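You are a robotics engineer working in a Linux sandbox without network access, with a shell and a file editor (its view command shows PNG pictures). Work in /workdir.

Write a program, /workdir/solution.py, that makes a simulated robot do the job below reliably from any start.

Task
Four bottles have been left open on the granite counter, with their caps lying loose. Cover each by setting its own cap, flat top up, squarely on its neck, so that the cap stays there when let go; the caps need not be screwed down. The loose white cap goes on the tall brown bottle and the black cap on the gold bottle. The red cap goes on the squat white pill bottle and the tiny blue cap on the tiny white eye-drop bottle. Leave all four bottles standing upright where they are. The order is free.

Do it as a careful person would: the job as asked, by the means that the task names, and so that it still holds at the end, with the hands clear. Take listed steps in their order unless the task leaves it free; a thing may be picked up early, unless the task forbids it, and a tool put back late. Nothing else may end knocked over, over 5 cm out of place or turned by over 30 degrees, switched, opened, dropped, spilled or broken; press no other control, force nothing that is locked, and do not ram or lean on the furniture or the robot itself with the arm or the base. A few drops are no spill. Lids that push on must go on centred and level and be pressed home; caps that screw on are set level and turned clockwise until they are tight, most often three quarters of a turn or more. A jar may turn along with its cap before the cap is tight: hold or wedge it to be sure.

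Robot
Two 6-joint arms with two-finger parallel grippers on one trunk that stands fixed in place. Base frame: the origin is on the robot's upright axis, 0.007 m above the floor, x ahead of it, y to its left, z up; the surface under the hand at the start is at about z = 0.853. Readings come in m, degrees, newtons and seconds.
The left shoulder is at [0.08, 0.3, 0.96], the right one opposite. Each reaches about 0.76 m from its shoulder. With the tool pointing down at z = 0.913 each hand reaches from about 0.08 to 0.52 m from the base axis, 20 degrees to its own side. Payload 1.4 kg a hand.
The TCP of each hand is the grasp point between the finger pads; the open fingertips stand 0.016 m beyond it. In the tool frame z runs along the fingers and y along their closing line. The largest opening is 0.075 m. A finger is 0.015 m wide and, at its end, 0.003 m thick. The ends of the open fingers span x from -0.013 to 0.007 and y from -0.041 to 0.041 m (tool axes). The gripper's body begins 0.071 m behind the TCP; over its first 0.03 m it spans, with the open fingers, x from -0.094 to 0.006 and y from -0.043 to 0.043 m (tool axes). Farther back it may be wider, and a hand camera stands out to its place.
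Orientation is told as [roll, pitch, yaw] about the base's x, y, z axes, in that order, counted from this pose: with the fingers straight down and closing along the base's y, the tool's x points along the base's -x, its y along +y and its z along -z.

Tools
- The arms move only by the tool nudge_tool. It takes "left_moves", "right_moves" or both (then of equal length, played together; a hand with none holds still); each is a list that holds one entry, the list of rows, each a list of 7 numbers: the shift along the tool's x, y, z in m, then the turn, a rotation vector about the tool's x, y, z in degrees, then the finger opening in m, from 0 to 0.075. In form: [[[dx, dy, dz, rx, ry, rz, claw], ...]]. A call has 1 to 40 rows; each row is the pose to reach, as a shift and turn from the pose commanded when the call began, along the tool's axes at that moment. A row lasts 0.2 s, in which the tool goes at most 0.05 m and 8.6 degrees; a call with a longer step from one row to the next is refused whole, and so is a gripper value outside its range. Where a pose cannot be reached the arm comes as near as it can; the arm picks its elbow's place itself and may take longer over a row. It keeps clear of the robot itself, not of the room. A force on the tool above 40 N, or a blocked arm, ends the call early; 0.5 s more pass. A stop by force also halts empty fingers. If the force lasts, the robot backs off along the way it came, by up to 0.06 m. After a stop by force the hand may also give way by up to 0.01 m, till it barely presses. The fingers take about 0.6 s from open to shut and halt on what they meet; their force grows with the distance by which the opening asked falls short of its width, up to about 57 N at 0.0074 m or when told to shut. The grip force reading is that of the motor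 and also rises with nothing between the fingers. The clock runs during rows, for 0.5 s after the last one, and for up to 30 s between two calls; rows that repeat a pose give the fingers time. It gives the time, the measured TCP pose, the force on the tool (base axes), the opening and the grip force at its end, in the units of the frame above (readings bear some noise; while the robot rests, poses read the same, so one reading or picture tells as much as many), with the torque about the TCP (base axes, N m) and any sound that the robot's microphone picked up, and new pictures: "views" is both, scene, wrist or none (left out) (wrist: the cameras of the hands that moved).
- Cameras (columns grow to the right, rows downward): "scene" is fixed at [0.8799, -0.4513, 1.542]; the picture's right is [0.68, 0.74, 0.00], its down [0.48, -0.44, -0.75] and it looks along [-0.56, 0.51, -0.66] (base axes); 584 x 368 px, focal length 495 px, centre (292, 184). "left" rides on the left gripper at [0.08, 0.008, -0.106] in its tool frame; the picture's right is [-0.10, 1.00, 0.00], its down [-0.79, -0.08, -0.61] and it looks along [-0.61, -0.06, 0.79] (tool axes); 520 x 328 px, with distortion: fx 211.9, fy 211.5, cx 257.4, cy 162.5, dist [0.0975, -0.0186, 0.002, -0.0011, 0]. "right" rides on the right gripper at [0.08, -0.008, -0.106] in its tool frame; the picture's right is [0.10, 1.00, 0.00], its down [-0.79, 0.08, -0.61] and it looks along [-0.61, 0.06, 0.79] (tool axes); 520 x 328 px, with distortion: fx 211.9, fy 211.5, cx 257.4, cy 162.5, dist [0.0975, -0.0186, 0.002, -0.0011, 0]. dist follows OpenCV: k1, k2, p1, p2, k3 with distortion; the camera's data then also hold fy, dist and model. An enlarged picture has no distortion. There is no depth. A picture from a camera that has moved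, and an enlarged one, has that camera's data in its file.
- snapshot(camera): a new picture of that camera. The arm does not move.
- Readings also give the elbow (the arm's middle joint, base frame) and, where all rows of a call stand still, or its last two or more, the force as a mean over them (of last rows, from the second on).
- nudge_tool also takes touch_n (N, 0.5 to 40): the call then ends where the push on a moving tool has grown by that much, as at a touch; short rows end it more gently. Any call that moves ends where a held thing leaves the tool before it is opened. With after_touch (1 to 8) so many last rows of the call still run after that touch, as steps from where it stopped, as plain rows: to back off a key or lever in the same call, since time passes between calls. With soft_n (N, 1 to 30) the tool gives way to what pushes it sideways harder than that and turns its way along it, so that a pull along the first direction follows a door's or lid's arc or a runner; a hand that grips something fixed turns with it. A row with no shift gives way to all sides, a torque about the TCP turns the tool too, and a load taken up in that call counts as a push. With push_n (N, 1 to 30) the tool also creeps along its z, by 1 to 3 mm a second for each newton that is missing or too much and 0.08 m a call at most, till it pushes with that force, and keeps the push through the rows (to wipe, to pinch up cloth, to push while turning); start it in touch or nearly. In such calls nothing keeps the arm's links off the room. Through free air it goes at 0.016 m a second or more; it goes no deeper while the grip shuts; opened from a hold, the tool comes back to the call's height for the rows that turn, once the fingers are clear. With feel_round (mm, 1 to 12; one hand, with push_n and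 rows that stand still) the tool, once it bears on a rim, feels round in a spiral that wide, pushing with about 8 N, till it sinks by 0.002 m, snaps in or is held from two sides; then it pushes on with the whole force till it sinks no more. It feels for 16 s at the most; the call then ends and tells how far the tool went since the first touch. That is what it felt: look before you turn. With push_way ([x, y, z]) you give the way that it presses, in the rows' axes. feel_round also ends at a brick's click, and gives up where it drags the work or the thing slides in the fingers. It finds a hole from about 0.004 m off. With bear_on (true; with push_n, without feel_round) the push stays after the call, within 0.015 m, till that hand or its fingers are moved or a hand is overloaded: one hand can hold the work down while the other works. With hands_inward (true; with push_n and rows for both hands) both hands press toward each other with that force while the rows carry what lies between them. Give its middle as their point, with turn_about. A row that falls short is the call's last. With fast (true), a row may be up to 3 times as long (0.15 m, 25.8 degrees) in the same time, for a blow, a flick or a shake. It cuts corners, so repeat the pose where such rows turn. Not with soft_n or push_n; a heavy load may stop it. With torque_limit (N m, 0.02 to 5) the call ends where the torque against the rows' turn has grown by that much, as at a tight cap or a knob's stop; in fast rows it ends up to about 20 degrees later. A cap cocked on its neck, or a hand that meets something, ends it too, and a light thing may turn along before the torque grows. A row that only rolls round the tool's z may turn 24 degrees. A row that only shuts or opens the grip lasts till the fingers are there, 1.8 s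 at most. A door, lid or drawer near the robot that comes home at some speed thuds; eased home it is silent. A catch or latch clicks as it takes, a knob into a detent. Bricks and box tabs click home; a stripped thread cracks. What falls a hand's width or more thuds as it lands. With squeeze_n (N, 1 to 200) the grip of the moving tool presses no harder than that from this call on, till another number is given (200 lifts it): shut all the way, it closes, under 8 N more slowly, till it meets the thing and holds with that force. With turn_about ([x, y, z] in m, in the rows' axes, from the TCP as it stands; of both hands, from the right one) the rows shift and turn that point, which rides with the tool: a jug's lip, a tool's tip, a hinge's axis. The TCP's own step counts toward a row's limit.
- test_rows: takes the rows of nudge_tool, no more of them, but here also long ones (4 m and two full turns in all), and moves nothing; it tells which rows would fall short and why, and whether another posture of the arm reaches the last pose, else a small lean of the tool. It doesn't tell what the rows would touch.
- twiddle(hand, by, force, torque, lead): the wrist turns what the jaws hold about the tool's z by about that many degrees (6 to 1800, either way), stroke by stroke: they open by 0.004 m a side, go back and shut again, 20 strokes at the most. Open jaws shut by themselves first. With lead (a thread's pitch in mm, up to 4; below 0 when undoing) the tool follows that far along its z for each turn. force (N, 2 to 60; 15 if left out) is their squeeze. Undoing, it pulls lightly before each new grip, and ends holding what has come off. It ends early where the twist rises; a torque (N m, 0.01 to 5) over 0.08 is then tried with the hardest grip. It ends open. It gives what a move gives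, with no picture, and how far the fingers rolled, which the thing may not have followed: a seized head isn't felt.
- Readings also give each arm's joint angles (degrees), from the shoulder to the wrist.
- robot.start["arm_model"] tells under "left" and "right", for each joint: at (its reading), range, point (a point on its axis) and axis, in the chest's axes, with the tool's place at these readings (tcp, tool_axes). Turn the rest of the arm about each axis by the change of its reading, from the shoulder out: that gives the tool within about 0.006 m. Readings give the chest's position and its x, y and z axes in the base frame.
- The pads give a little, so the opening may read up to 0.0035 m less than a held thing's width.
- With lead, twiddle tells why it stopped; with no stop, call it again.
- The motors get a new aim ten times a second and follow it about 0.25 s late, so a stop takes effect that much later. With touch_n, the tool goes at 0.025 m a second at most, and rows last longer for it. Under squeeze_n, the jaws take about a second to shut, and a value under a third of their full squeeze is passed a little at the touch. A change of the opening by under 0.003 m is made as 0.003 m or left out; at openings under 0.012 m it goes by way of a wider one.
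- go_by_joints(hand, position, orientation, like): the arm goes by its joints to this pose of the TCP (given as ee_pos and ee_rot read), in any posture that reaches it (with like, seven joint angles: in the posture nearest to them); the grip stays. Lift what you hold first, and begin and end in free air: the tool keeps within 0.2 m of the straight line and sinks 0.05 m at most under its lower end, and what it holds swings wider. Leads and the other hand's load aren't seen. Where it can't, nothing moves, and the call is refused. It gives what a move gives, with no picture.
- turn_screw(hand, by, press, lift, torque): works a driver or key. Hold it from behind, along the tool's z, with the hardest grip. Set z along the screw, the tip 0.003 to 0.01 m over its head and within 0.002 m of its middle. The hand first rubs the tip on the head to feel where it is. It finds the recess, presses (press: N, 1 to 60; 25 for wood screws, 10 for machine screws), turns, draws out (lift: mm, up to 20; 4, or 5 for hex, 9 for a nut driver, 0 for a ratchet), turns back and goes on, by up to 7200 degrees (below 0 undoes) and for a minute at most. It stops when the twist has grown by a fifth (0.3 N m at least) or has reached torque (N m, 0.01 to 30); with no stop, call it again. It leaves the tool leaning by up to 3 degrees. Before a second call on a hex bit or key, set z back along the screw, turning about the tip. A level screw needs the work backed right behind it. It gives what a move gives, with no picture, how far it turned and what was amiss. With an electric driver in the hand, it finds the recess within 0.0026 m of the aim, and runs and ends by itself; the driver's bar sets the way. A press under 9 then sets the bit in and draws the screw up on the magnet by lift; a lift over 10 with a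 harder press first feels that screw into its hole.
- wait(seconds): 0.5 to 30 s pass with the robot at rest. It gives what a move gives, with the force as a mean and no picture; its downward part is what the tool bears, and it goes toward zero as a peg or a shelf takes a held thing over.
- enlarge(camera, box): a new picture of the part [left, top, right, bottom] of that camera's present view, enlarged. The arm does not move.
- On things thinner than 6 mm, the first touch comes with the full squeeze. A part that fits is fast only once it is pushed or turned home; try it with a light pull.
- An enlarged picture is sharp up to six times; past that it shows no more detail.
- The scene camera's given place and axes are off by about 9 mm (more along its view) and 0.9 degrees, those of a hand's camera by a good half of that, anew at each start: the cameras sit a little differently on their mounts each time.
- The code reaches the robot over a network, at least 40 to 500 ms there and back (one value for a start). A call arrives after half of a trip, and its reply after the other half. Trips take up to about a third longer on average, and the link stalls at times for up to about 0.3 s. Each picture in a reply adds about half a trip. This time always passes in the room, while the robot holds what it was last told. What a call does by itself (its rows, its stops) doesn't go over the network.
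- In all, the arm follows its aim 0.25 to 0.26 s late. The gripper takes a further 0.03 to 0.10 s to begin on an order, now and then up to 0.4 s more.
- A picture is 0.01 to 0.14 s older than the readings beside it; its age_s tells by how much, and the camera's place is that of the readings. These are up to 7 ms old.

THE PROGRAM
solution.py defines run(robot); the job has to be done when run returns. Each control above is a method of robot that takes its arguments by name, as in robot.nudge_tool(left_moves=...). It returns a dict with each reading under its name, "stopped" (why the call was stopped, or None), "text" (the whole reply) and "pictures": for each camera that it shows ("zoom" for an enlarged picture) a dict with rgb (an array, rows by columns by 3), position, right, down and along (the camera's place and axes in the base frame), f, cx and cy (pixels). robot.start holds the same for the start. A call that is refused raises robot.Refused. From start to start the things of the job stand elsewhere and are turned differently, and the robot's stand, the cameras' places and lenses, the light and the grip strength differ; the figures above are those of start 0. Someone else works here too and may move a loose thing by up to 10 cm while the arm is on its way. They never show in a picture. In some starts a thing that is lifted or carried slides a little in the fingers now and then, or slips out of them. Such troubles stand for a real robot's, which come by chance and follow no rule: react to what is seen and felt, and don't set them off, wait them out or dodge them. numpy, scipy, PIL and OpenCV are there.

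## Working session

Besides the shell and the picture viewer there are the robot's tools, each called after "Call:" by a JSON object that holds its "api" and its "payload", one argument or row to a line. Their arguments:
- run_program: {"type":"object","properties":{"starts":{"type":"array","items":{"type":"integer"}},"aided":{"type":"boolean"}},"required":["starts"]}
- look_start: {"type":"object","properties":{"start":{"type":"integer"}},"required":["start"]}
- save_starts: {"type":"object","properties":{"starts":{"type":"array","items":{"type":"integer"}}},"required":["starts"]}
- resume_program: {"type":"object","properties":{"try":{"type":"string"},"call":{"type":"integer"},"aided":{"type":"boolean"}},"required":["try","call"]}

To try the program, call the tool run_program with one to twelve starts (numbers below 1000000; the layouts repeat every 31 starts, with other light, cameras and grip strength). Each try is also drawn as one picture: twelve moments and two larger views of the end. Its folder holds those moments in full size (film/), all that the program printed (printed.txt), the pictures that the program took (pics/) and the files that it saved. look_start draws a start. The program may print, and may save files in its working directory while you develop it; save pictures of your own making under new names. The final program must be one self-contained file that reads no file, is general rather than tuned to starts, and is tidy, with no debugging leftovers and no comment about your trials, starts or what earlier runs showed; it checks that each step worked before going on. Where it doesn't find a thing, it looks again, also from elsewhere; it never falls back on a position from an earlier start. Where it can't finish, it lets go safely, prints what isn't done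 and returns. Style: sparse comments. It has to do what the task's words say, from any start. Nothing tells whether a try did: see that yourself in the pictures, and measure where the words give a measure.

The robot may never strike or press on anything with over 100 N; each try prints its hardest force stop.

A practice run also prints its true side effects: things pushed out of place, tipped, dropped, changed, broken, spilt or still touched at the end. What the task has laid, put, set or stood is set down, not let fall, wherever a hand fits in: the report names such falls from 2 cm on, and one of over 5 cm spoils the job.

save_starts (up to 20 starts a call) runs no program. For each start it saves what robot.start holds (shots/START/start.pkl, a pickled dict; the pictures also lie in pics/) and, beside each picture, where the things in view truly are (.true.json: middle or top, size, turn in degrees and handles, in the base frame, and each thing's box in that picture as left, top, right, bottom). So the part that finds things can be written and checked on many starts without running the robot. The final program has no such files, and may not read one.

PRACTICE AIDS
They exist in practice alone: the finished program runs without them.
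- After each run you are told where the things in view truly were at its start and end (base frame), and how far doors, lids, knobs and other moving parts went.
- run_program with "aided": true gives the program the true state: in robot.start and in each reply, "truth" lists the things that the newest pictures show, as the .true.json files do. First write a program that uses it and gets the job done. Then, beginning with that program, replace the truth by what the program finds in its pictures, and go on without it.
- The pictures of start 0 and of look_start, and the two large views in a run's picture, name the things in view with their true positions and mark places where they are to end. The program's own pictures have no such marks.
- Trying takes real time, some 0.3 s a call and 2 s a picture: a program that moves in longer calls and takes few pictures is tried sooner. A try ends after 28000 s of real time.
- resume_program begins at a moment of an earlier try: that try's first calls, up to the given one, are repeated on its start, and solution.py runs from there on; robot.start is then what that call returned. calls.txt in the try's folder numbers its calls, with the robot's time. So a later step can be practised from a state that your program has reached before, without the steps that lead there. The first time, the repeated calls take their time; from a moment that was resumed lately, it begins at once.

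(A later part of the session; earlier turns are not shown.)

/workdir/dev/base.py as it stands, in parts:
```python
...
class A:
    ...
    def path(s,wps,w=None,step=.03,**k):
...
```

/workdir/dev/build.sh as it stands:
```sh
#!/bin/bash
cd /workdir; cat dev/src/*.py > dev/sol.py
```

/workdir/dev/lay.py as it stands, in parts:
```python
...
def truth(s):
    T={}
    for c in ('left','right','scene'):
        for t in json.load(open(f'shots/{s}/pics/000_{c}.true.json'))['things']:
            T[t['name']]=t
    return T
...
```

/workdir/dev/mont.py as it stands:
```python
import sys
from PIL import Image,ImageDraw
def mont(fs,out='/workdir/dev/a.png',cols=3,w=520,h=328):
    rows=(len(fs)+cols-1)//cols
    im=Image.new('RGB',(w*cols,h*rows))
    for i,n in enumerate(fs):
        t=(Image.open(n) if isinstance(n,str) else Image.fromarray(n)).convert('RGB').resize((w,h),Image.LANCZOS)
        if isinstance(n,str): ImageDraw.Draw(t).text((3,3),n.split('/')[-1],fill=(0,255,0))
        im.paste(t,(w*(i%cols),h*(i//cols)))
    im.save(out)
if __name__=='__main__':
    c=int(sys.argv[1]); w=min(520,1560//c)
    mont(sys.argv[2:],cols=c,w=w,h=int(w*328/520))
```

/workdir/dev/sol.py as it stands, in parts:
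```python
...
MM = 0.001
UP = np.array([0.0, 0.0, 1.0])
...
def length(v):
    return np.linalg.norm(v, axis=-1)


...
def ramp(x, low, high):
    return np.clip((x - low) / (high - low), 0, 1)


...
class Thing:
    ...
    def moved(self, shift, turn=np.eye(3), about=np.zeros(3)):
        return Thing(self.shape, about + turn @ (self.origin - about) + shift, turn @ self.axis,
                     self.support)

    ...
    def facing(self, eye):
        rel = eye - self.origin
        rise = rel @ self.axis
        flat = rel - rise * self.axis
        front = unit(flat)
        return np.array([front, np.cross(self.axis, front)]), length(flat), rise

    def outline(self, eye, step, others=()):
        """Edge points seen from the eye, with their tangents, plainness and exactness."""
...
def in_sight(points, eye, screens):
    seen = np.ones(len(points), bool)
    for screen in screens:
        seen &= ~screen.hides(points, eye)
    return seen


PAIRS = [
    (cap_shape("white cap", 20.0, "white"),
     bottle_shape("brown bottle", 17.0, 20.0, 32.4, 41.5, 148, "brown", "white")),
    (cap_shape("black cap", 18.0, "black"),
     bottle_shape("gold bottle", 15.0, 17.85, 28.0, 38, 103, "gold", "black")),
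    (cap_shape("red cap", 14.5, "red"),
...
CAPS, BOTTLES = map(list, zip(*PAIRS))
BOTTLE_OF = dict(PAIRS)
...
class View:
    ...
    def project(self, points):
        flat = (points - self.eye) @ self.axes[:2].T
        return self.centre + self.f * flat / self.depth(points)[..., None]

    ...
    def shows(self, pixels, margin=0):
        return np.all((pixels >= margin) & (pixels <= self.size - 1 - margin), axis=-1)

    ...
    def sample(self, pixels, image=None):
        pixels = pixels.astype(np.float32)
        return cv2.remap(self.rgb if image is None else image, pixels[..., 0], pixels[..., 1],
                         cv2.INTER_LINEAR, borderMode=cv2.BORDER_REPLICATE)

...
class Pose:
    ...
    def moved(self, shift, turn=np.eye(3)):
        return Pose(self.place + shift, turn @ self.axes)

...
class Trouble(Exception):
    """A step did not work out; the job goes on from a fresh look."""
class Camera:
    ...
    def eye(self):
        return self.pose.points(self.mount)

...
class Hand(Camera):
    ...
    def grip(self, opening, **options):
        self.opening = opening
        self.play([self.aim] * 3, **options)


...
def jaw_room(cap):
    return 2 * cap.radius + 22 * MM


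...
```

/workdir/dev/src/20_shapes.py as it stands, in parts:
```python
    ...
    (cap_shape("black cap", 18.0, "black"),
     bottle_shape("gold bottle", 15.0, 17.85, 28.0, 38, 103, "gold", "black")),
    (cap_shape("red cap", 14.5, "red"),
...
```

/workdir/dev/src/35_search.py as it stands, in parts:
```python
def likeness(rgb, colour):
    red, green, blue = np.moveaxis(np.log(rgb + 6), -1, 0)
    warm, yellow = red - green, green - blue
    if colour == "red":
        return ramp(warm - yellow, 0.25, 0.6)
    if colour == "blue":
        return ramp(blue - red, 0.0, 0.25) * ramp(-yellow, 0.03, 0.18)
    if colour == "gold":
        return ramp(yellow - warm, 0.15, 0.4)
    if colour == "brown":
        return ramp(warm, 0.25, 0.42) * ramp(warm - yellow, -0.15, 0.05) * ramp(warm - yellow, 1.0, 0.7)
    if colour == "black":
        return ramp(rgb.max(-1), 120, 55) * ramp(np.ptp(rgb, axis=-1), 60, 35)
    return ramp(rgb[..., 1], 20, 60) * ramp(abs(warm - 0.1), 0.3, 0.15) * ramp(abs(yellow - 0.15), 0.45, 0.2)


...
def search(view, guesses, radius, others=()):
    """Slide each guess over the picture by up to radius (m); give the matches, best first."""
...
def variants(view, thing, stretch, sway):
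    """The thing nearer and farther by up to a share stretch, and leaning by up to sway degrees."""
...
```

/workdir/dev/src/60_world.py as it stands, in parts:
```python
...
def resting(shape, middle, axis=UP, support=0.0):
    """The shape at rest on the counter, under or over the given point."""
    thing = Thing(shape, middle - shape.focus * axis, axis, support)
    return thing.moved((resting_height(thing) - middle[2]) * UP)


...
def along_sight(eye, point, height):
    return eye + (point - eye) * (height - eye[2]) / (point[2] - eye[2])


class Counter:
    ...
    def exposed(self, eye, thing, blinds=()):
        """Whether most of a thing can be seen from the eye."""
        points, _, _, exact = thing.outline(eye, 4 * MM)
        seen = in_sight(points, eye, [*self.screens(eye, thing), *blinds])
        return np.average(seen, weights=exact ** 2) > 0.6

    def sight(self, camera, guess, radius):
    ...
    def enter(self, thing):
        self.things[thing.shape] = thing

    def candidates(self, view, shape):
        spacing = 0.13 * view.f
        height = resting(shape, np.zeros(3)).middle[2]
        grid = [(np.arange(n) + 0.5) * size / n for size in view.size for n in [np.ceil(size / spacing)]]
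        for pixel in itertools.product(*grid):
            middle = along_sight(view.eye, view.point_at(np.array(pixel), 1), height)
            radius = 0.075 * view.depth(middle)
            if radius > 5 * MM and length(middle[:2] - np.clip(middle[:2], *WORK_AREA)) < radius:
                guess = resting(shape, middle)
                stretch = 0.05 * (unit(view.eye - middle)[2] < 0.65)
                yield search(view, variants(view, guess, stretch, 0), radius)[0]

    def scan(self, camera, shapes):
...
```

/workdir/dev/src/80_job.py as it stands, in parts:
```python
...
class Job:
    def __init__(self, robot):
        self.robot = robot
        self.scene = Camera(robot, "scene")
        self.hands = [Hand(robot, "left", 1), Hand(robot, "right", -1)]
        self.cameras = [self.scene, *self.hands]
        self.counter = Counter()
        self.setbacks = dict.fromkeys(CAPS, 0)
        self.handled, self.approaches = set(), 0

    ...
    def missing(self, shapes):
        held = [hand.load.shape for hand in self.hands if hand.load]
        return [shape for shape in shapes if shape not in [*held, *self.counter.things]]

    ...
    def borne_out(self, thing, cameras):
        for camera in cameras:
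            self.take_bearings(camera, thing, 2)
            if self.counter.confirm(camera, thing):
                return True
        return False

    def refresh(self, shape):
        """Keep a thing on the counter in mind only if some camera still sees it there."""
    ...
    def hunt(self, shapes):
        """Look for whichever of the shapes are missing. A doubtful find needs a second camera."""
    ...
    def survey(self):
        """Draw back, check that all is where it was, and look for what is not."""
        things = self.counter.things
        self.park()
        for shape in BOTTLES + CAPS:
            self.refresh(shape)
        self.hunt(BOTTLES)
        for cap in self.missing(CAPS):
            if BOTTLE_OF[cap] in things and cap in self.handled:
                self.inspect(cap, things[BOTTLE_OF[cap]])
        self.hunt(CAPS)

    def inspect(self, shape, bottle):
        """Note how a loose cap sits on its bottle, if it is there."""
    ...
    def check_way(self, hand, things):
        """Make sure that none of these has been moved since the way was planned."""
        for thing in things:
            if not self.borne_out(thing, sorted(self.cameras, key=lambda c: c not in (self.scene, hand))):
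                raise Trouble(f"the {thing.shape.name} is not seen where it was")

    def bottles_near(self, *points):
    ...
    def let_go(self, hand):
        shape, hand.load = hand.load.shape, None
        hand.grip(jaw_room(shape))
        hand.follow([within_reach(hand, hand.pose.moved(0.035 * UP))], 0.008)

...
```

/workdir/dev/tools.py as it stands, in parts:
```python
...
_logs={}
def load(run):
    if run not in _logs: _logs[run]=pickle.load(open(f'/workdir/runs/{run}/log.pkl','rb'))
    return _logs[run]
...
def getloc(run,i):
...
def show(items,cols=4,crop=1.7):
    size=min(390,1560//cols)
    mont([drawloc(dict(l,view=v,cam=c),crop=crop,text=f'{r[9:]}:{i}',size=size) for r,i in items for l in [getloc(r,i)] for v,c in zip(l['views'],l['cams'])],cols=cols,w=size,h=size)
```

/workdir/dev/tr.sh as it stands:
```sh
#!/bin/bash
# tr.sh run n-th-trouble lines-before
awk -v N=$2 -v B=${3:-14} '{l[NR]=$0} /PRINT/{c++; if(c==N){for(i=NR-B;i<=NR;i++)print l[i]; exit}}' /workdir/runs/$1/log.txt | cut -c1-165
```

```bash
cd /workdir; dev/tr.sh 016_start1 1 60
```

```text
291.4 c314 follow left [1079, 1120] [ 266.1  356.1 1120.1] [ 10.8 -45.4 -17.8] err [1.8 0.  0. ] w75.0
295.8 c315 follow right [1036, 1112] [ 269.6 -318.1 1112.5] [ -4.8 -42.3  10.6] err [ 0.3 -1.6 -1.6] w61.6
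295.8 c316   L169 scene brown bottle r12 d1000 [-1.1 -9.8 -6.8] [0.2 0. ] s0.41 MISS
295.8 c317   L170 left gold bottle r81 d557 [ 3.7 -0.8 32.4] [-1.4  1.5] s0.53 
295.8 c317      reg True [-14.9  17.   -7.7] [ 3.1 -3.9 -1.5]
295.8 c318   L171 left black cap r43 d562 [-8.4 10.2  4.1] [-0.1 -1. ] s0.84 
295.8 c318      reg True [-11.8  12.5  -9.6] [ 3.  -3.9 -1.4]
295.8 c319   L172 left brown bottle r35 d649 [ 5.3 -8.4 -0.4] [ 0.  -0.2] s0.11 MISS
295.8 c320   L173 right black cap r73 d489 [-1.7  4.1  5.6] [-0.4 -0.3] s0.81 
295.8 c320      reg True [-9.9 20.8 -9.9] [-1.1 -0.5 -2.7]
295.8 c321   L174 right pill bottle r44 d635 [ 6.4 -0.2  2.7] [ 0.7 -0.1] s0.84 
295.8 c321      reg True [ -9.7  18.5 -10.6] [-1.4 -0.8 -2.1]
295.8 c322   L175 right brown bottle r32 d538 [ 8.7 -0.2 -3.4] [-0.3 -0.3] s0.56 
295.8 c322      reg True [-9.3 19.2 -9.6] [-1.6 -0.8 -2. ]
295.8 c322 ENTER brown bottle [ 658.2 -251.4 1006. ] [  0   0 100] s0.90 err [ -5.8  18.6 -10. ]
295.8 c323   L176 scene gold bottle r12 d969 [0.9 5.2 4.5] [ 0.1 -0. ] s0.79 
295.8 c323 ENTER gold bottle [ 578.2 -147.1  961. ] [  0   0 100] s0.79 err [-6.8 16.9 -9.5]
295.8 c324   L177 scene pill bottle r12 d734 [0.  1.2 1.7] [0.  0.7] s0.91 
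295.8 c324 ENTER pill bottle [673.6 168.3 931. ] [  0   0 100] s0.91 err [-8.4 12.3 -9.5]
295.8 c325   L178 scene eye-drop bottle r12 d831 [ 3.8  9.4 13.1] [0.4 1.6] s0.49 
295.8 c325 ENTER eye-drop bottle [578.8  76.8 916. ] [  0   0 100] s0.88 err [ -9.2  13.8 -10. ]
295.8 c326   L179 scene red cap r12 d909 [-1.8 -5.6 -7.4] [ 0.  -0.1] s0.95 
295.8 c326 ENTER red cap [512.2  41.2 858. ] [  0   0 100] s0.95 err [ -6.8  13.2 -10. ]
295.8 c327   L180 right brown bottle r22 d537 [ 5.4  0.3 -1.7] [-0.2 -0.1] s0.88 
295.8 c327      reg True [-10.8  20.1  -8.8] [-1.6 -0.7 -2.1]
295.8 c328   L181 left brown bottle r27 d649 [ 5.4 -8.6 -0.4] [-0.1 -0.1] s0.67 
295.8 c328      reg True [-13.7  11.5  -8.7] [ 3.1 -3.7 -1.1]
295.8 c329   L182 scene brown bottle r7 d1000 [-1.1 -9.6 -6.6] [0.2 0.1] s0.90 
295.8 c329   L183 right+left+scene white cap r6 d545 [0.1 0.1 0.4] [-0.7  0.4] s0.83 
295.8 c329 ENTER white cap [ 658.3 -251.2  996.4] [ -1   1 100] s0.83 err [-5.8 18.8 -9.6]
295.8 c330   L184 right gold bottle r18 d488 [-6.2 -0.5  2.7] [0.1 0.2] s0.81 
295.8 c330      reg True [ -6.   16.7 -10.7] [-1.7 -0.9 -1.5]
295.8 c331   L185 left gold bottle r26 d556 [-3.8  5.   1.3] [0.1 0.2] s0.76 
295.8 c331      reg True [-13.2   9.5  -8.1] [ 3.2 -3.7 -1.1]
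295.8 c332   L186 scene gold bottle r7 d969 [1.  6.6 5.8] [-0.  -0.3] s0.57 
295.8 c332   L187 right+left+scene black cap r6 d483 [0.1 0.1 0.2] [ 0.1 -0.7] s0.86 
295.8 c332 ENTER black cap [ 578.3 -146.9  951.2] [  0  -1 100] s0.86 err [-6.7 17.  -9.8]
295.8 c333   L188 left eye-drop bottle r24 d516 [ 7.  -6.3 -5.5] [-0.3  0.5] s0.84 
295.8 c333      reg True [-15.5  10.6  -4.5] [ 3.6 -3.8 -1.1]
295.8 c334   L189 right eye-drop bottle r19 d534 [-0.4 -2.1  1.1] [-0.6  0.1] s0.79 
295.8 c334      reg True [-5.8 14.9 -9.5] [-1.7 -0.7 -1.2]
295.8 c335   L190 scene eye-drop bottle r7 d831 [ 3.5  7.9 11.2] [0.4 1.3] s0.52 
295.8 c335   L191 left+right+scene blue cap r6 d527 [ 0.1 -0.   0.5] [-0.7  0. ] s0.88 
295.8 c335 ENTER blue cap [578.9  76.8 906.5] [ -1   0 100] s0.88 err [-9.2 13.8 -9.5]
295.8 c335 SURVEYED missing []
295.8 c335 PLAN red cap 5.1 left [  0.  -58.  -15.8]
295.8 c335 PICK red cap left [  0.  -58.  -15.8]
295.8 c336   L192 left gold bottle r19 d557 [  8.3 -10.5  -3.8] [0.2 0.1] s0.79 
295.8 c336      reg True [-16.3  10.7  -4.2] [ 3.6 -3.9 -1. ]
295.8 c337   L193 left pill bottle r23 d590 [-4.6  3.2  1.2] [-1.   0.5] s0.85 
295.8 c337      reg True [-15.2  10.7  -4. ] [ 3.6 -3.8 -1.1]
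307.7 c338 follow left [1115, 1068] [ 408.1   70.7 1068. ] [  0.  -32.  -15.8] err [-1.4  4.7  0.4] w51.0
307.7 c339   L194 left pill bottle r56 d383 [-10.8  18.3   5.4] [-0.4 -2.7] s0.90 
307.7 c339      reg True [-8.4  3.9 -3.9] [ 1.5 -3.6 -2.4]
307.7 c340   L195 left blue cap r30 d325 [ 3.5 -0.6 -3. ] [-1.  -0.7] s0.89 
307.7 c340      reg True [-9.9  5.  -2. ] [ 1.4 -3.5 -2.6]
307.7 c341   L196 left pill bottle r23 d370 [-3.2  0.5  1.7] [ 0.1 -0.7] s0.92 
307.7 c341      reg True [-9.3  6.  -2.5] [ 1.1 -3.6 -2.7]
307.7 c342   L197 left blue cap r22 d326 [ 2.2 -0.5 -1.5] [-0.9 -0.2] s0.89 
307.7 c342      reg True [-9.9  6.7 -1.9] [ 1.1 -3.5 -2.9]
307.7 c342 PRINT Setback: the eye-drop bottle is not seen where it was.
```

```bash
cd /workdir; python - <<'E'
import re
p='dev/src/60_world.py';s=open(p).read()
s=s.replace('''        """Whether most of a thing can be seen from the eye."""
        points, _, _, exact = thing.outline(eye, 4 * MM)
        seen = in_sight(points, eye, [*self.screens(eye, thing), *blinds])
        return np.average(seen, weights=exact ** 2) > 0.6
''','''        """Whether most of a thing can be seen from the eye, but for a bottle's own cap."""
        points, _, _, exact = thing.outline(eye, 4 * MM)
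        screens = [s for s in self.screens(eye, thing) if BOTTLE_OF.get(s.shape) is not thing.shape]
        return np.average(in_sight(points, eye, [*screens, *blinds]), weights=exact ** 2) > 0.6
''')
open(p,'w').write(s)
p='dev/src/80_job.py';s=open(p).read()
s=s.replace('''        for shape in BOTTLES + CAPS:
            self.refresh(shape)
        self.hunt(BOTTLES)
        for cap in self.missing(CAPS):
            if BOTTLE_OF[cap] in things and cap in self.handled:
                self.inspect(cap, things[BOTTLE_OF[cap]])
''','''        for bottle in BOTTLES:
            self.refresh(bottle)
        self.hunt(BOTTLES)
        for cap, bottle in PAIRS:
            self.refresh(cap)
            if self.missing([cap]) and bottle in things and cap in self.handled:
                self.inspect(cap, things[bottle])
''')
s=s.replace('''        """Make sure that none of these has been moved since the way was planned."""
        for thing in things:
            if not self.borne_out(thing, sorted(self.cameras, key=lambda c: c not in (self.scene, hand))):
                raise Trouble(f"the {thing.shape.name} is not seen where it was")
''','''        """Look whether these have been moved. One that a survey has since borne out was only hidden."""
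        cameras = sorted(self.cameras, key=lambda camera: camera not in (self.scene, hand))
        for thing in things:
            hidden = any(length(thing.origin - place) < 4 * MM for place in self.doubted)
            if not self.borne_out(thing, cameras) and not hidden:
                self.doubted.append(thing.origin)
                raise Trouble(f"the {thing.shape.name} is not seen where it was")
''')
s=s.replace("self.handled, self.approaches = set(), 0","self.handled, self.doubted, self.approaches = set(), [], 0")
s=s.replace('''        shape, hand.load = hand.load.shape, None
        hand.grip(jaw_room(shape))
''','''        self.counter.enter(hand.cap)
        shape, hand.load, self.doubted = hand.load.shape, None, []
        hand.grip(jaw_room(shape))
''')
open(p,'w').write(s)
E
dev/build.sh; grep -n -B3 -A25 SETDOWN runs/016_start29/log.txt | cut -c1-170 | head -60
```

```text
320-197.2 c189   L136 left+right+scene red cap r6 d489 [ 0.2 -0.1  0.6] [-0.4  0.3] s0.88 
321-197.2 c189 ENTER red cap [562.9  89.1 921.6] [ -1   0 100] s0.88 err [  6.9 -16.8   6.6]
322-197.2 c189 SURVEYED missing []
323:197.2 c189 SETDOWN
324-197.2 c189 PLAN white cap 2.0 right [ -0.  -46.   -2.3]
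325-197.2 c189 PLAN white cap 2.0 right [  0. -46.  -2.]
326-197.2 c189 PLAN white cap 2.0 right [ -0.  -46.    5.7]
327-197.2 c189 PLAN white cap 2.0 right [ -0.  -46.    5.2]
328-197.2 c189 PLAN white cap 2.0 right [ -0.  -46.   13.5]
329-197.2 c189 PLAN white cap 2.2 right [  0.  -46.   19.2]
330-197.2 c189 PLAN white cap 2.0 right [ -0.  -46.   20.8]
331-197.2 c189 PLAN white cap 3.4 right [ -0.  -46.    3.9]
332-197.2 c189 PLAN white cap 4.7 right [ -0.  -46.   49.9]
333-197.2 c189 PLAN white cap 2.4 right [  0.  -46.   22.5]
334-197.2 c189 PLAN white cap 2.6 right [  0.  -50.   40.6]
335-239.4 c190 follow right [1116, 1068] [ 384.7 -313.1 1068. ] [ -0.  -32.   -2.3] err [-2.9 -1.9 -1.4] w38.5
336-239.4 c191   L137 right brown bottle r49 d337 [2.5 4.6 4.6] [0.3 1.2] s0.81 
337-239.4 c191      reg True [ -2.  -15.2  -6.1] [3.3 0.9 1.4]
338-239.4 c192   L138 right gold bottle r30 d441 [-12.7  -7.2   9. ] [-1.1 -0.8] s0.85 
339-239.4 c192      reg True [  2.9 -12.9  -6.3] [3.  1.4 1.5]
340-239.4 c193   L139 right black cap r29 d304 [ 2.8  1.7 -0. ] [-0.1 -0. ] s0.94 
341-239.4 c193      reg True [  2.5 -14.   -6.1] [3.  1.4 1.7]
342-244.7 c194 follow right [1060, 915] [ 484.7 -317.1  915.4] [  0.  -46.   -2.3] err [ 1.7 -1.4  5.3] w38.5
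343-244.7 c195   L140 right brown bottle r52 d212 [0.9 2.3 3. ] [-1.1 -0.7] s0.74 
344-244.7 c195      reg True [  1.5 -16.2  -5.8] [2.5 2.2 1.7]
345-244.7 c196   L141 right gold bottle r31 d311 [-6.8 -5.6 -1.1] [1.1 0.3] s0.76 
346-244.7 c196      reg True [  4.6 -14.3  -6.7] [2.6 1.7 1.9]
347-249.3 c197 settle right [ 484.7 -317.1  881.4] [  0.  -46.   -2.3] lee 30.6 err [ 1.4 -1.1 -0.3] jl [  8 -24  15 -30 -18  -3] w38.5
348-261.1 c208 creep -12.0 -> [-0.2  1.4 -9.7] n 11 lee 31.1 w38.5
```

```bash
cd /workdir; sed -n 1,110p runs/016_start3/log.txt | cut -c1-150
```

```text
  3.2 c1 follow left [995] [ 280.  340. 1120.] [ -0. -30. -10.] err [ 1.7  0.5 -3.3] w75.1
  8.4 c7 mount left [  80.6    7.2 -110.9]
 12.1 c8 follow right [994] [ 280. -340. 1120.] [  0. -30.  10.] err [ 1.4  0.3 -2.4] w75.1
 17.1 c14 mount right [  76.5  -11.4 -103.3]
 17.1 c19   L0 scene brown bottle r10 d751 [ 0.9 -1.8  1.3] [ 0.2 -1. ] s0.90 
 17.1 c19 ENTER brown bottle [ 525.4  -99.5 1006. ] [  0   0 100] s0.90 err [-18.6  15.5 -10. ]
 17.1 c20   L1 scene gold bottle r10 d902 [  9.7 -14.5  13.3] [-1.7  2.9] s0.76 
 17.1 c21   L2 scene pill bottle r10 d908 [  6.  -16.7  13.6] [-0.1 -1.5] s0.86 
 17.1 c21 ENTER pill bottle [633.7 130.3 931. ] [  0   0 100] s0.86 err [-18.3  20.3 -10.5]
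 17.1 c22   L3 scene eye-drop bottle r10 d978 [  7.1 -28.2  20.6] [-0.2 -1.7] s0.83 
 17.1 c22 ENTER eye-drop bottle [646.2 222.8 916. ] [  0   0 100] s0.83 err [-17.8  21.8 -10. ]
 17.1 c23   L4 scene white cap r10 d956 [-0.1 -4.7  3.6] [ 0.3 -0.4] s0.39 MISS
 17.1 c24   L5 scene white cap r10 d844 [ 28.1 -22.7  40.3] [-3.2  1.5] s0.54 
 17.1 c25   L6 scene white cap r10 d910 [  0.1 -23.8  19.6] [0.6 9. ] s0.39 MISS
 17.1 c26   L7 scene white cap r10 d844 [-0.8 -3.   3.2] [-0.1  2. ] s0.29 MISS
 17.1 c27   L8 scene white cap r10 d1102 [-0.4  8.4 -6.1] [2.1 3. ] s0.29 MISS
 17.1 c28   L9 scene black cap r10 d1157 [-17.8  31.3 -27.6] [ 3.4 -4.7] s0.77 
 17.1 c29   L10 scene black cap r10 d756 [ 24.8 -21.   37.4] [-1.8  0.5] s0.71 
 17.1 c30   L11 scene black cap r10 d1196 [ 2.1 -6.2  2.5] [-1.6 -0.4] s0.21 MISS
 17.1 c31   L12 scene black cap r10 d756 [-6.1 -9.6 15.4] [-0.2 -1.2] s0.23 MISS
 17.1 c32   L13 scene black cap r10 d1157 [ -8.9  12.9 -11.7] [-0.8 -0.5] s0.39 MISS
 17.1 c33   L14 scene red cap r10 d1049 [ 17.6 -29.7  28. ] [-0.4 -0.5] s0.95 
 17.1 c33 ENTER red cap [463.6 117.6 858. ] [  0   0 100] s0.95 err [-18.4  18.6 -10. ]
 17.1 c34   L15 scene blue cap r10 d1102 [-1.4  2.6 -3.3] [-0.3 -1.3] s0.94 
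 17.1 c34 ENTER blue cap [468.8 280.8 858. ] [  0   0 100] s0.94 err [-19.2  21.8 -10. ]
 17.1 c34 ENTER brown bottle [ 526.6 -112.1 1006. ] [  0   0 100] s0.90 err [-17.4   2.9 -10. ]
 17.1 c34 ENTER pill bottle [634.9 110.4 931. ] [  0   0 100] s0.86 err [-17.1   0.4 -10.5]
 17.1 c34 ENTER eye-drop bottle [647.7 199.7 916. ] [  0   0 100] s0.83 err [-16.3  -1.3 -10. ]
 17.1 c34 ENTER red cap [466.2  98.7 858. ] [  0   0 100] s0.95 err [-15.8  -0.3 -10. ]
 17.1 c34 ENTER blue cap [473.  256.5 858. ] [  0   0 100] s0.94 err [-15.   -2.5 -10. ]
 17.1 c35 SURVEY
 17.1 c36   L16 scene brown bottle r12 d745 [-1.5  2.3 -2.6] [ 0.4 -0. ] s0.90 
 17.1 c36 ENTER brown bottle [ 526.7 -112.1 1006. ] [  0   0 100] s0.90 err [-17.3   2.9 -10. ]
 17.1 c37   L17 scene pill bottle r12 d890 [ 0.7 -2.2  1.9] [ 0.1 -0.5] s0.88 
 17.1 c37 ENTER pill bottle [634.9 110.4 931. ] [  0   0 100] s0.88 err [-17.1   0.4 -10.5]
 17.1 c38   L18 scene eye-drop bottle r12 d953 [ 1.9 -7.1  5.5] [ 0. -1.] s0.84 
 17.1 c38 ENTER eye-drop bottle [647.7 199.7 916. ] [  0   0 100] s0.84 err [-16.3  -1.3 -10. ]
 17.1 c39   L19 scene red cap r12 d1001 [-1.9  3.3 -3.2] [-0.2  0.1] s0.95 
 17.1 c39 ENTER red cap [466.2  98.7 858. ] [  0   0 100] s0.95 err [-15.8  -0.3 -10. ]
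 17.1 c40   L20 scene blue cap r12 d1104 [-0.9  2.1 -1.6] [ 0.  -0.3] s0.95 
 17.1 c40 ENTER blue cap [473.  256.6 858. ] [  0   0 100] s0.95 err [-15.   -2.4 -10. ]
 17.1 c45   L21 scene gold bottle r10 d933 [ 23.1 -32.8  31.9] [-1.3  3.7] s0.77 
 17.1 c46   L22 left brown bottle r132 d498 [ 14.6 -24.    1.7] [ 0.8 -0.5] s0.84 
 17.1 c46      reg True [-10.9  19.1  -5.1] [ 0.  -0.5 -0.1]
 17.1 c47   L23 left pill bottle r46 d588 [-1.4  8.3  6. ] [-0.8  0. ] s0.90 
 17.1 c47      reg True [-9.7 11.8 -7.1] [-0.2  0.   0.3]
 17.1 c48   L24 left gold bottle r30 d433 [-6.1 11.7  4.6] [ 0.5 -0.2] s0.90 
 17.1 c48      reg True [-13.3   3.7  -9.1] [-0.2 -0.1  1.1]
 17.1 c48 ENTER gold bottle [454.8   5.1 961. ] [  0   0 100] s0.77 err [-15.2   0.1 -10.5]
 17.1 c53   L25 scene white cap r10 d984 [  0.6 -27.5  20.4] [0.3 0.3] s0.40 MISS
 17.1 c54   L26 scene white cap r10 d839 [ 24.6 -20.6  37. ] [-3.1  2.6] s0.52 
 17.1 c55   L27 left brown bottle r26 d500 [ 3.1 -5.8 -1.5] [ 0.5 -0.3] s0.90 
 17.1 c55      reg True [-14.4   4.4  -9.7] [-0.3 -0.2  1.2]
 17.1 c56   L28 left gold bottle r24 d430 [-4.6  6.9  3.1] [-0.2  0.3] s0.91 
 17.1 c56      reg True [-14.    2.5 -10. ] [-0.2 -0.2  1.3]
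 17.1 c57   L29 left white cap r26 d520 [-0.1  0.2  0.6] [0.1 0.3] s0.65 
 17.1 c57      reg True [-14.    2.5  -9.9] [-0.2 -0.2  1.3]
 17.1 c57 ENTER white cap [ 460.3 -238.   858. ] [  0   0 100] s0.52 err [-18.7   3.  -10. ]
 17.1 c58   L30 scene black cap r10 d1164 [ 0.3  6.3 -4.6] [-1.7 -0.8] s0.21 MISS
 17.1 c59   L31 scene black cap r10 d747 [-0.8 -8.3 10.4] [-0.6  1.2] s0.27 MISS
 17.1 c60   L32 scene black cap r10 d841 [-0.   0.4  1. ] [-1.1  0.8] s0.22 MISS
 17.1 c61   L33 scene black cap r10 d938 [  0.3 -21.   19.4] [0.1 3.1] s0.31 MISS
 17.1 c62   L34 scene black cap r10 d832 [ -0.2 -21.   19.1] [ 1.9 -1.7] s0.34 MISS
 17.1 c63   L35 left gold bottle r22 d429 [-3.8  5.7  2.7] [-0.2  0.2] s0.91 
 17.1 c63      reg True [-13.5   1.1 -10.1] [-0.2 -0.2  1.3]
 17.1 c64   L36 left pill bottle r23 d582 [ 0.7 -1.2  0.1] [-0.4  0.2] s0.89 
 17.1 c64      reg True [-13.9   1.2  -9.8] [-0.2 -0.1  1.4]
 17.1 c65   L37 left red cap r20 d460 [ 5.1 -3.2 -3.8] [-0.8  0.3] s0.97 
 17.1 c65      reg True [-15.6   1.   -8.8] [-0.1 -0.1  1.5]
 17.1 c66   L38 left brown bottle r19 d499 [ 3.7 -6.3 -1.9] [ 0.3 -0.2] s0.91 
 17.1 c66      reg True [-16.    1.4  -8.9] [-0.2 -0.1  1.5]
 17.1 c71   L39 left black cap r10 d500 [-16.   24.6  17.6] [ 0.2 -0.1] s0.91 
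 17.1 c71 ENTER black cap [448.9 -59.6 858. ] [  0   0 100] s0.91 err [-17.1   1.4 -10. ]
 17.1 c71 SURVEYED missing []
 17.1 c71 PLAN white cap 0.5 right [  0.  -38.    8.8]
 17.1 c71 PLAN black cap 13.3 right [  0.  -58.   45.7]
 17.1 c71 PLAN red cap 3.2 left [  0.  -50.  -40.4]
 17.1 c71 PLAN blue cap 2.3 left [  0. -46.  -6.]
 17.1 c71 PICK white cap right [  0.  -38.    8.8]
 17.1 c72   L40 right brown bottle r103 d443 [38.  -2.8  6.7] [1. 1.] s0.87 
 17.1 c72      reg True [-26.2  -8.1 -10.7] [ 0.5 -0.3  2.4]
 17.1 c73   L41 right gold bottle r41 d455 [-17.7 -11.2   2.5] [-0.1  2.7] s0.83 
 17.1 c73      reg True [-27.1   2.2 -17.1] [ 1.7 -0.3  0.4]
 60.6 c74 follow right [1101, 1068] [ 356.4 -254.1 1068. ] [  0.  -32.    8.8] err [-2.1 -0.9 -1.2] w61.9
 60.6 c75   L42 right gold bottle r48 d312 [-5.1  3.5  6. ] [-1.   0.6] s0.81 
 60.6 c75      reg True [-22.1  -1.6 -21.6] [1.9 0.4 0.3]
 60.6 c76   L43 right black cap r31 d326 [ 1.7 -0.2  1.3] [-1.2 -0.3] s0.93 
 60.6 c76      reg True [-23.4  -1.2 -22.1] [1.9 0.5 0.1]
 60.6 c77   L44 right pill bottle r38 d504 [-4.7 -7.5 10.3] [-1.4 -1.3] s0.87 
 60.6 c77      reg True [-19.6   0.8 -20.1] [1.3 1.2 0.4]
 60.6 c78   L45 scene brown bottle r10 d745 [-1.6  2.3 -2.7] [ 0.4 -0. ] s0.90 
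 64.7 c79 follow right [1063, 996] [ 455.2 -238.8  996.7] [  0.  -38.    8.8] err [-1.  -0.   4.2] w61.9
 64.7 c80   L46 right black cap r36 d195 [-0.1  1.7 -0.3] [-0.8  0.2] s0.88 
 64.7 c80      reg True [-18.8  -0.4 -20. ] [1.3 1.3 0.5]
 64.7 c81   L47 scene white cap r10 d777 [ 0.8 -0.6 -0.6] [0.3 0.2] s0.76 
 67.3 c82 follow right [1000, 936] [ 455.2 -238.8  936.7] [  0.  -38.    8.8] err [ 0.4 -1.1  6.1] w61.9
 67.3 c83   L48 right black cap r29 d180 [-1.3 -1.3 -0. ] [-0.2 -0. ] s0.92 
 67.3 c83      reg True [-18.1   0.3 -19.9] [1.3 1.4 0.4]
 67.3 c84   L49 right white cap r28 d153 [ 0.7 -0.2 -3.3] [-0.6 -0.7] s0.87 
 67.3 c84      reg True [-18.2   1.5 -17.1] [0.7 1.4 0.4]
 70.8 c85 settle right [ 455.2 -238.8  898.7] [  0.  -38.    8.8] lee 38.0 err [0.6 2.1 5.2] jl [-10   4 -52  50  -9 -22] w61.9
 70.8 c86   L50 right black cap r24 d169 [ 0.5 -0.1  0.4] [-0.4  0.3] s0.95 
 70.8 c86      reg True [-18.2   1.5 -17.2] [0.7 1.5 0.4]
 70.8 c87   L51 right white cap r20 d144 [-0.1 -1.2 -0.5] [-0.5 -0.4] s0.85 
 70.8 c87      reg True [-18.1   2.8 -16.7] [0.6 1.5 0.4]
 74.3 c88 settle right [ 455.2 -238.8  879.7] [  0.  -38.    8.8] lee 40.0 err [ 0.5 -0.5 -1.7] jl [ -1 -37 -22  20 -19  18] w61.9
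 76.4 c89 TRUTH moved peroxide cap [ 1. -2.  1.] 0
 77.9 c90 follow right [] [ 455.2 -238.8  906.7] [  0.  -38.    8.8] err [-2.9 -1.4 -8.1] w38.8
 77.9 c91   L52 scene brown bottle r10 d745 [-1.7  2.4 -2.7] [ 0.4 -0. ] s0.90 
 77.9 c92   L53 scene gold bottle r10 d882 [-0.7  1.  -0.3] [-3.  2.] s0.76 
```

```bash
cd /workdir/dev; python -c "
from tools import *
show([('016_start3',i) for i in (1,5,9,10,29,47)],3)"
```

```text
(no output)
```

View /workdir/dev/a.png

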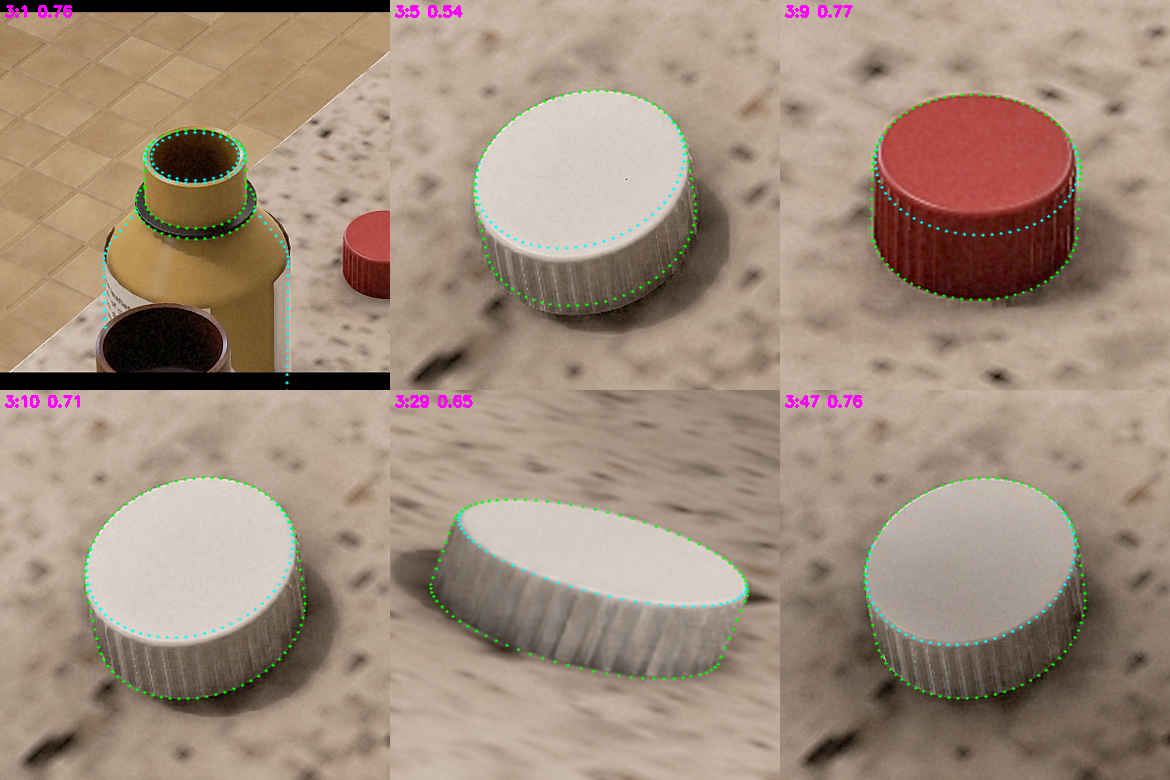

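```bash
cd /workdir/dev; cat > col_stats.py <<'E'
from tools import *
import tools
rows=[]
for d in sorted(glob.glob('/workdir/runs/01[056]_*/log.pkl')+glob.glob('/workdir/runs/007*/log.pkl')):
    run=d.split('/')[-2]
    try: D=load(run)
    except Exception as e: print(run,e);continue
    for i,l0 in enumerate(D['locs']):
        if not l0['res'] or 'cap' not in l0['res'][0] or l0['res'][3]<.6: continue
        try: l=getloc(run,i)
        except Exception as e: continue
        t=l['res'];n=l0['res'][0];T=l['truth'].get(n)
        if not T: continue
        if t.origin[2]<.89 and length((np.array(T['centre'])-t.middle))>.06: continue
        for v,c in zip(l['views'],l['cams']):
            b=t.facing(v.eye)[0];a=np.linspace(-1.2,1.2,9);out=np.c_[np.cos(a),np.sin(a)]@b;r=t.shape.radius
            res=[]
            for P in (np.r_[.3*r*out,.7*r*out]+t.origin+.016*t.axis,np.r_[r*out+.005*t.axis,r*out+.011*t.axis]+t.origin):
                P=P[in_sight(P,v.eye,[t,*l['others']])&v.shows(v.project(P))]
                res.append(np.median(v.sample(v.project(P)[None])[0],0) if len(P) else np.full(3,np.nan))
            rows.append((run,i,n,c,res[0],res[1],np.median(v.rgb[::8,::8].reshape(-1,3),0),np.percentile(v.rgb[::8,::8,1],80)))
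    tools._logs.clear()
pickle.dump(rows,open('cols.pkl','wb'));print(len(rows))
E
python col_stats.py; python - <<'E'
import pickle,numpy as np
np.set_printoptions(precision=2,suppress=True,linewidth=200)
R=pickle.load(open('/workdir/dev/cols.pkl','rb'))
q=[0,1,5,50,95,99,100]
for n in ['peroxide cap','fish oil cap','pain relief cap','eye drops cap']:
    X=[r for r in R if r[2]==n];print(n,len(X))
    for k,nm in ((4,'top'),(5,'wall')):
        c=np.array([r[k] for r in X]);bg=np.array([r[7] for r in X]);L=np.log(c+6)
        print(' ',nm,'max',np.nanpercentile(c.max(1),q),'rel',np.nanpercentile(c[:,1]/bg,q))
        print('      warm',np.nanpercentile(L[:,0]-L[:,1],q),'yel',np.nanpercentile(L[:,1]-L[:,2],q))
E
```

```text
Traceback (most recent call last):
  File "/workdir/dev/col_stats.py", line 8, in <module>
    for i,l0 in enumerate(D['locs']):
                          ~^^^^^^^^
TypeError: list indices must be integers or slices, not str
Traceback (most recent call last):
  File "<stdin>", line 3, in <module>
FileNotFoundError: [Errno 2] No such file or directory: '/workdir/dev/cols.pkl'
```

```bash
cd /workdir/dev; sed -i "s#+glob.glob('/workdir/runs/007\*/log.pkl')##" col_stats.py; python col_stats.py; cat > col2.py <<'E'
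import pickle,numpy as np
np.set_printoptions(precision=2,suppress=True,linewidth=200)
R=pickle.load(open('/workdir/dev/cols.pkl','rb'))
q=[0,1,5,50,95,99,100]
for n in ['peroxide cap','fish oil cap','pain relief cap','eye drops cap']:
    X=[r for r in R if r[2]==n];print(n,len(X))
    for k,nm in ((4,'top'),(5,'wall')):
        c=np.array([r[k] for r in X]);bg=np.array([r[7] for r in X]);L=np.log(c+6)
        print(' ',nm,'max',np.nanpercentile(c.max(1),q),'rel',np.nanpercentile(c[:,1]/bg,q))
        print('      warm',np.nanpercentile(L[:,0]-L[:,1],q),'yel',np.nanpercentile(L[:,1]-L[:,2],q))
E
python col2.py
```

```text
2400
peroxide cap 504
  top max [ 22.19  50.07  72.5  200.29 245.23 252.73 255.  ] rel [0.12 0.25 0.44 1.09 1.44 1.47 1.51]
      warm [-0.07 -0.02  0.02  0.07  0.2   0.26  0.27] yel [-0.03  0.01  0.03  0.07  0.17  0.19  0.2 ]
  wall max [ 64.04  75.65  90.03 134.33 205.21 230.01 254.71] rel [0.35 0.42 0.47 0.76 1.23 1.3  1.32]
      warm [-0.05  0.01  0.04  0.14  0.2   0.22  0.29] yel [0.   0.03 0.05 0.14 0.22 0.23 0.28]
fish oil cap 490
  top max [  3.23   3.71   6.36  49.15  83.02 151.49 198.82] rel [0.01 0.02 0.03 0.23 0.38 0.61 1.27]
      warm [0.03 0.05 0.07 0.16 0.25 0.31 0.35] yel [-0.05 -0.03  0.01  0.11  0.23  0.3   0.32]
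  wall max [ 8.66  9.86 12.49 22.1  36.1  47.81 77.07] rel [0.03 0.04 0.06 0.09 0.15 0.2  0.44]
      warm [-0.02  0.06  0.1   0.26  0.35  0.39  0.46] yel [-0.11  0.    0.06  0.2   0.35  0.39  0.42]
pain relief cap 671
  top max [ 14.41  17.17  26.24 164.79 200.86 212.64 254.67] rel [0.   0.01 0.02 0.27 0.47 0.6  0.84]
      warm [0.07 0.26 0.51 1.07 1.39 1.77 1.9 ] yel [-0.24 -0.01  0.05  0.16  0.22  0.29  0.39]
  wall max [ 51.44  57.51  70.65  96.03 132.96 149.72 166.51] rel [0.05 0.08 0.09 0.14 0.18 0.3  0.74]
      warm [0.32 0.81 0.94 1.3  1.49 1.55 1.64] yel [0.08 0.12 0.16 0.26 0.34 0.38 0.43]
eye drops cap 735
  top max [  5.09   6.99  13.23 138.05 185.01 200.16 206.6 ] rel [0.01 0.03 0.04 0.56 0.67 0.7  0.82]
      warm [-0.64 -0.5  -0.45 -0.25  0.17  0.24  0.27] yel [-0.91 -0.61 -0.49 -0.36  0.07  0.14  0.26]
  wall max [  7.08  28.8   46.73  84.44 134.76 154.46 170.6 ] rel [0.03 0.12 0.2  0.31 0.46 0.51 0.52]
      warm [-0.46 -0.44 -0.4  -0.27 -0.05  0.01  0.11] yel [-0.59 -0.53 -0.5  -0.4  -0.21 -0.17 -0.06]
```

```bash
cd /workdir; python - <<'E'
p='dev/src/35_search.py';s=open(p).read()
s=s.replace('''    if colour == "black":
        return ramp(rgb.max(-1), 120, 55) * ramp(np.ptp(rgb, axis=-1), 60, 35)
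    return ramp(rgb[..., 1], 20, 60) *''','''    if colour == "dark":
        return ramp(rgb.max(-1), 120, 55) * ramp(np.ptp(rgb, axis=-1), 60, 35)
    if colour == "black":
        return ramp(rgb.max(-1), 76, 46) * ramp(abs(warm - 0.25), 0.45, 0.25)
    return ramp(rgb[..., 1], 28, 58) *''')
open(p,'w').write(s)
p='dev/src/20_shapes.py';s=open(p).read()
s=s.replace('103, "gold", "black")','103, "gold", "dark")')
open(p,'w').write(s)
p='dev/src/60_world.py';s=open(p).read()
s=s.replace('''                yield search(view, variants(view, guess, stretch, 0), radius)[0]
''','''                best = search(view, variants(view, guess, stretch, 0), radius)[0]
                yield resting(shape, along_sight(view.eye, best.middle, height), UP, best.support)
''')
open(p,'w').write(s)
E
dev/build.sh; cd dev; cat lay.py | head -30; python - <<'E'
import os;os.chdir('/workdir')
import sys;sys.path.insert(0,'dev')
from lay import truth
T=truth(16)
for n,t in T.items(): print(n,t['centre'],t.get('yaw'))
E
```

```text
import pickle,json,glob,sys,numpy as np
N=['peroxide','peroxide cap','fish oil','fish oil cap','pain relief','pain relief cap','eye drops','eye drops cap']
def truth(s):
    T={}
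    for c in ('left','right','scene'):
        for t in json.load(open(f'shots/{s}/pics/000_{c}.true.json'))['things']:
            T[t['name']]=t
    return T
if __name__=='__main__':
  for s in range(40):
    d=pickle.load(open(f'shots/{s}/start.pkl','rb'));T=truth(s)
    print(s,'cam',d['pictures']['scene']['position'],d['pictures']['scene']['f'],'L',d['left_ee_pos'],'R',d['right_ee_pos'], 'z',T['peroxide']['foot_top_z'][0])
    print('    ',' '.join((f"{T[n]['centre'][0]:.2f},{T[n]['centre'][1]:.2f}" if n in T else '   ---   ')+('|' if i%2 else '') for i,n in enumerate(N)), [ (int(T[n]['size'][0]*1000),int(T[n]['size'][2]*1000)) if n in T else None for n in N], [T[n]['tilt'] for n in N if n in T and T[n]['tilt']])
eye drops cap [0.459, 0.305, 0.872] 4.0
eye drops [0.475, 0.403, 0.893] 149.0
pain relief cap [0.47, 0.145, 0.872] 4.0
pain relief [0.571, 0.196, 0.9] -49.0
fish oil cap [0.47, -0.015, 0.872] 4.0
fish oil [0.464, 0.073, 0.915] -40.0
peroxide cap [0.502, -0.193, 0.872] 4.0
peroxide [0.452, -0.091, 0.938] -73.0
third oak chest top drawer [0.696, -0.286, 0.755] None
makeup brush [0.733, -0.198, 0.875] 89.0
pill dish [0.746, -0.388, 0.869] 4.0
first oak chest top drawer [0.643, 0.522, 0.755] None
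third oak chest third drawer [0.692, -0.287, 0.602] None
blue thursday lid [0.816, -0.283, 0.89] None
blue wednesday lid [0.814, -0.253, 0.89] None
comb [0.745, -0.538, 0.866] 96.0
```

```bash
cd /workdir; ls shots/16 shots/16/pics; python -c "
from PIL import Image
import glob
im=Image.open(glob.glob('shots/16/pics/*scene.png')[0]);im.resize((1168,736),Image.LANCZOS).save('dev/a.png')"
```

```text
shots/16:
pics
start.pkl

shots/16/pics:
000_left.json
000_left.png
000_left.true.json
000_right.json
000_right.png
000_right.true.json
000_scene.json
000_scene.png
000_scene.true.json
```

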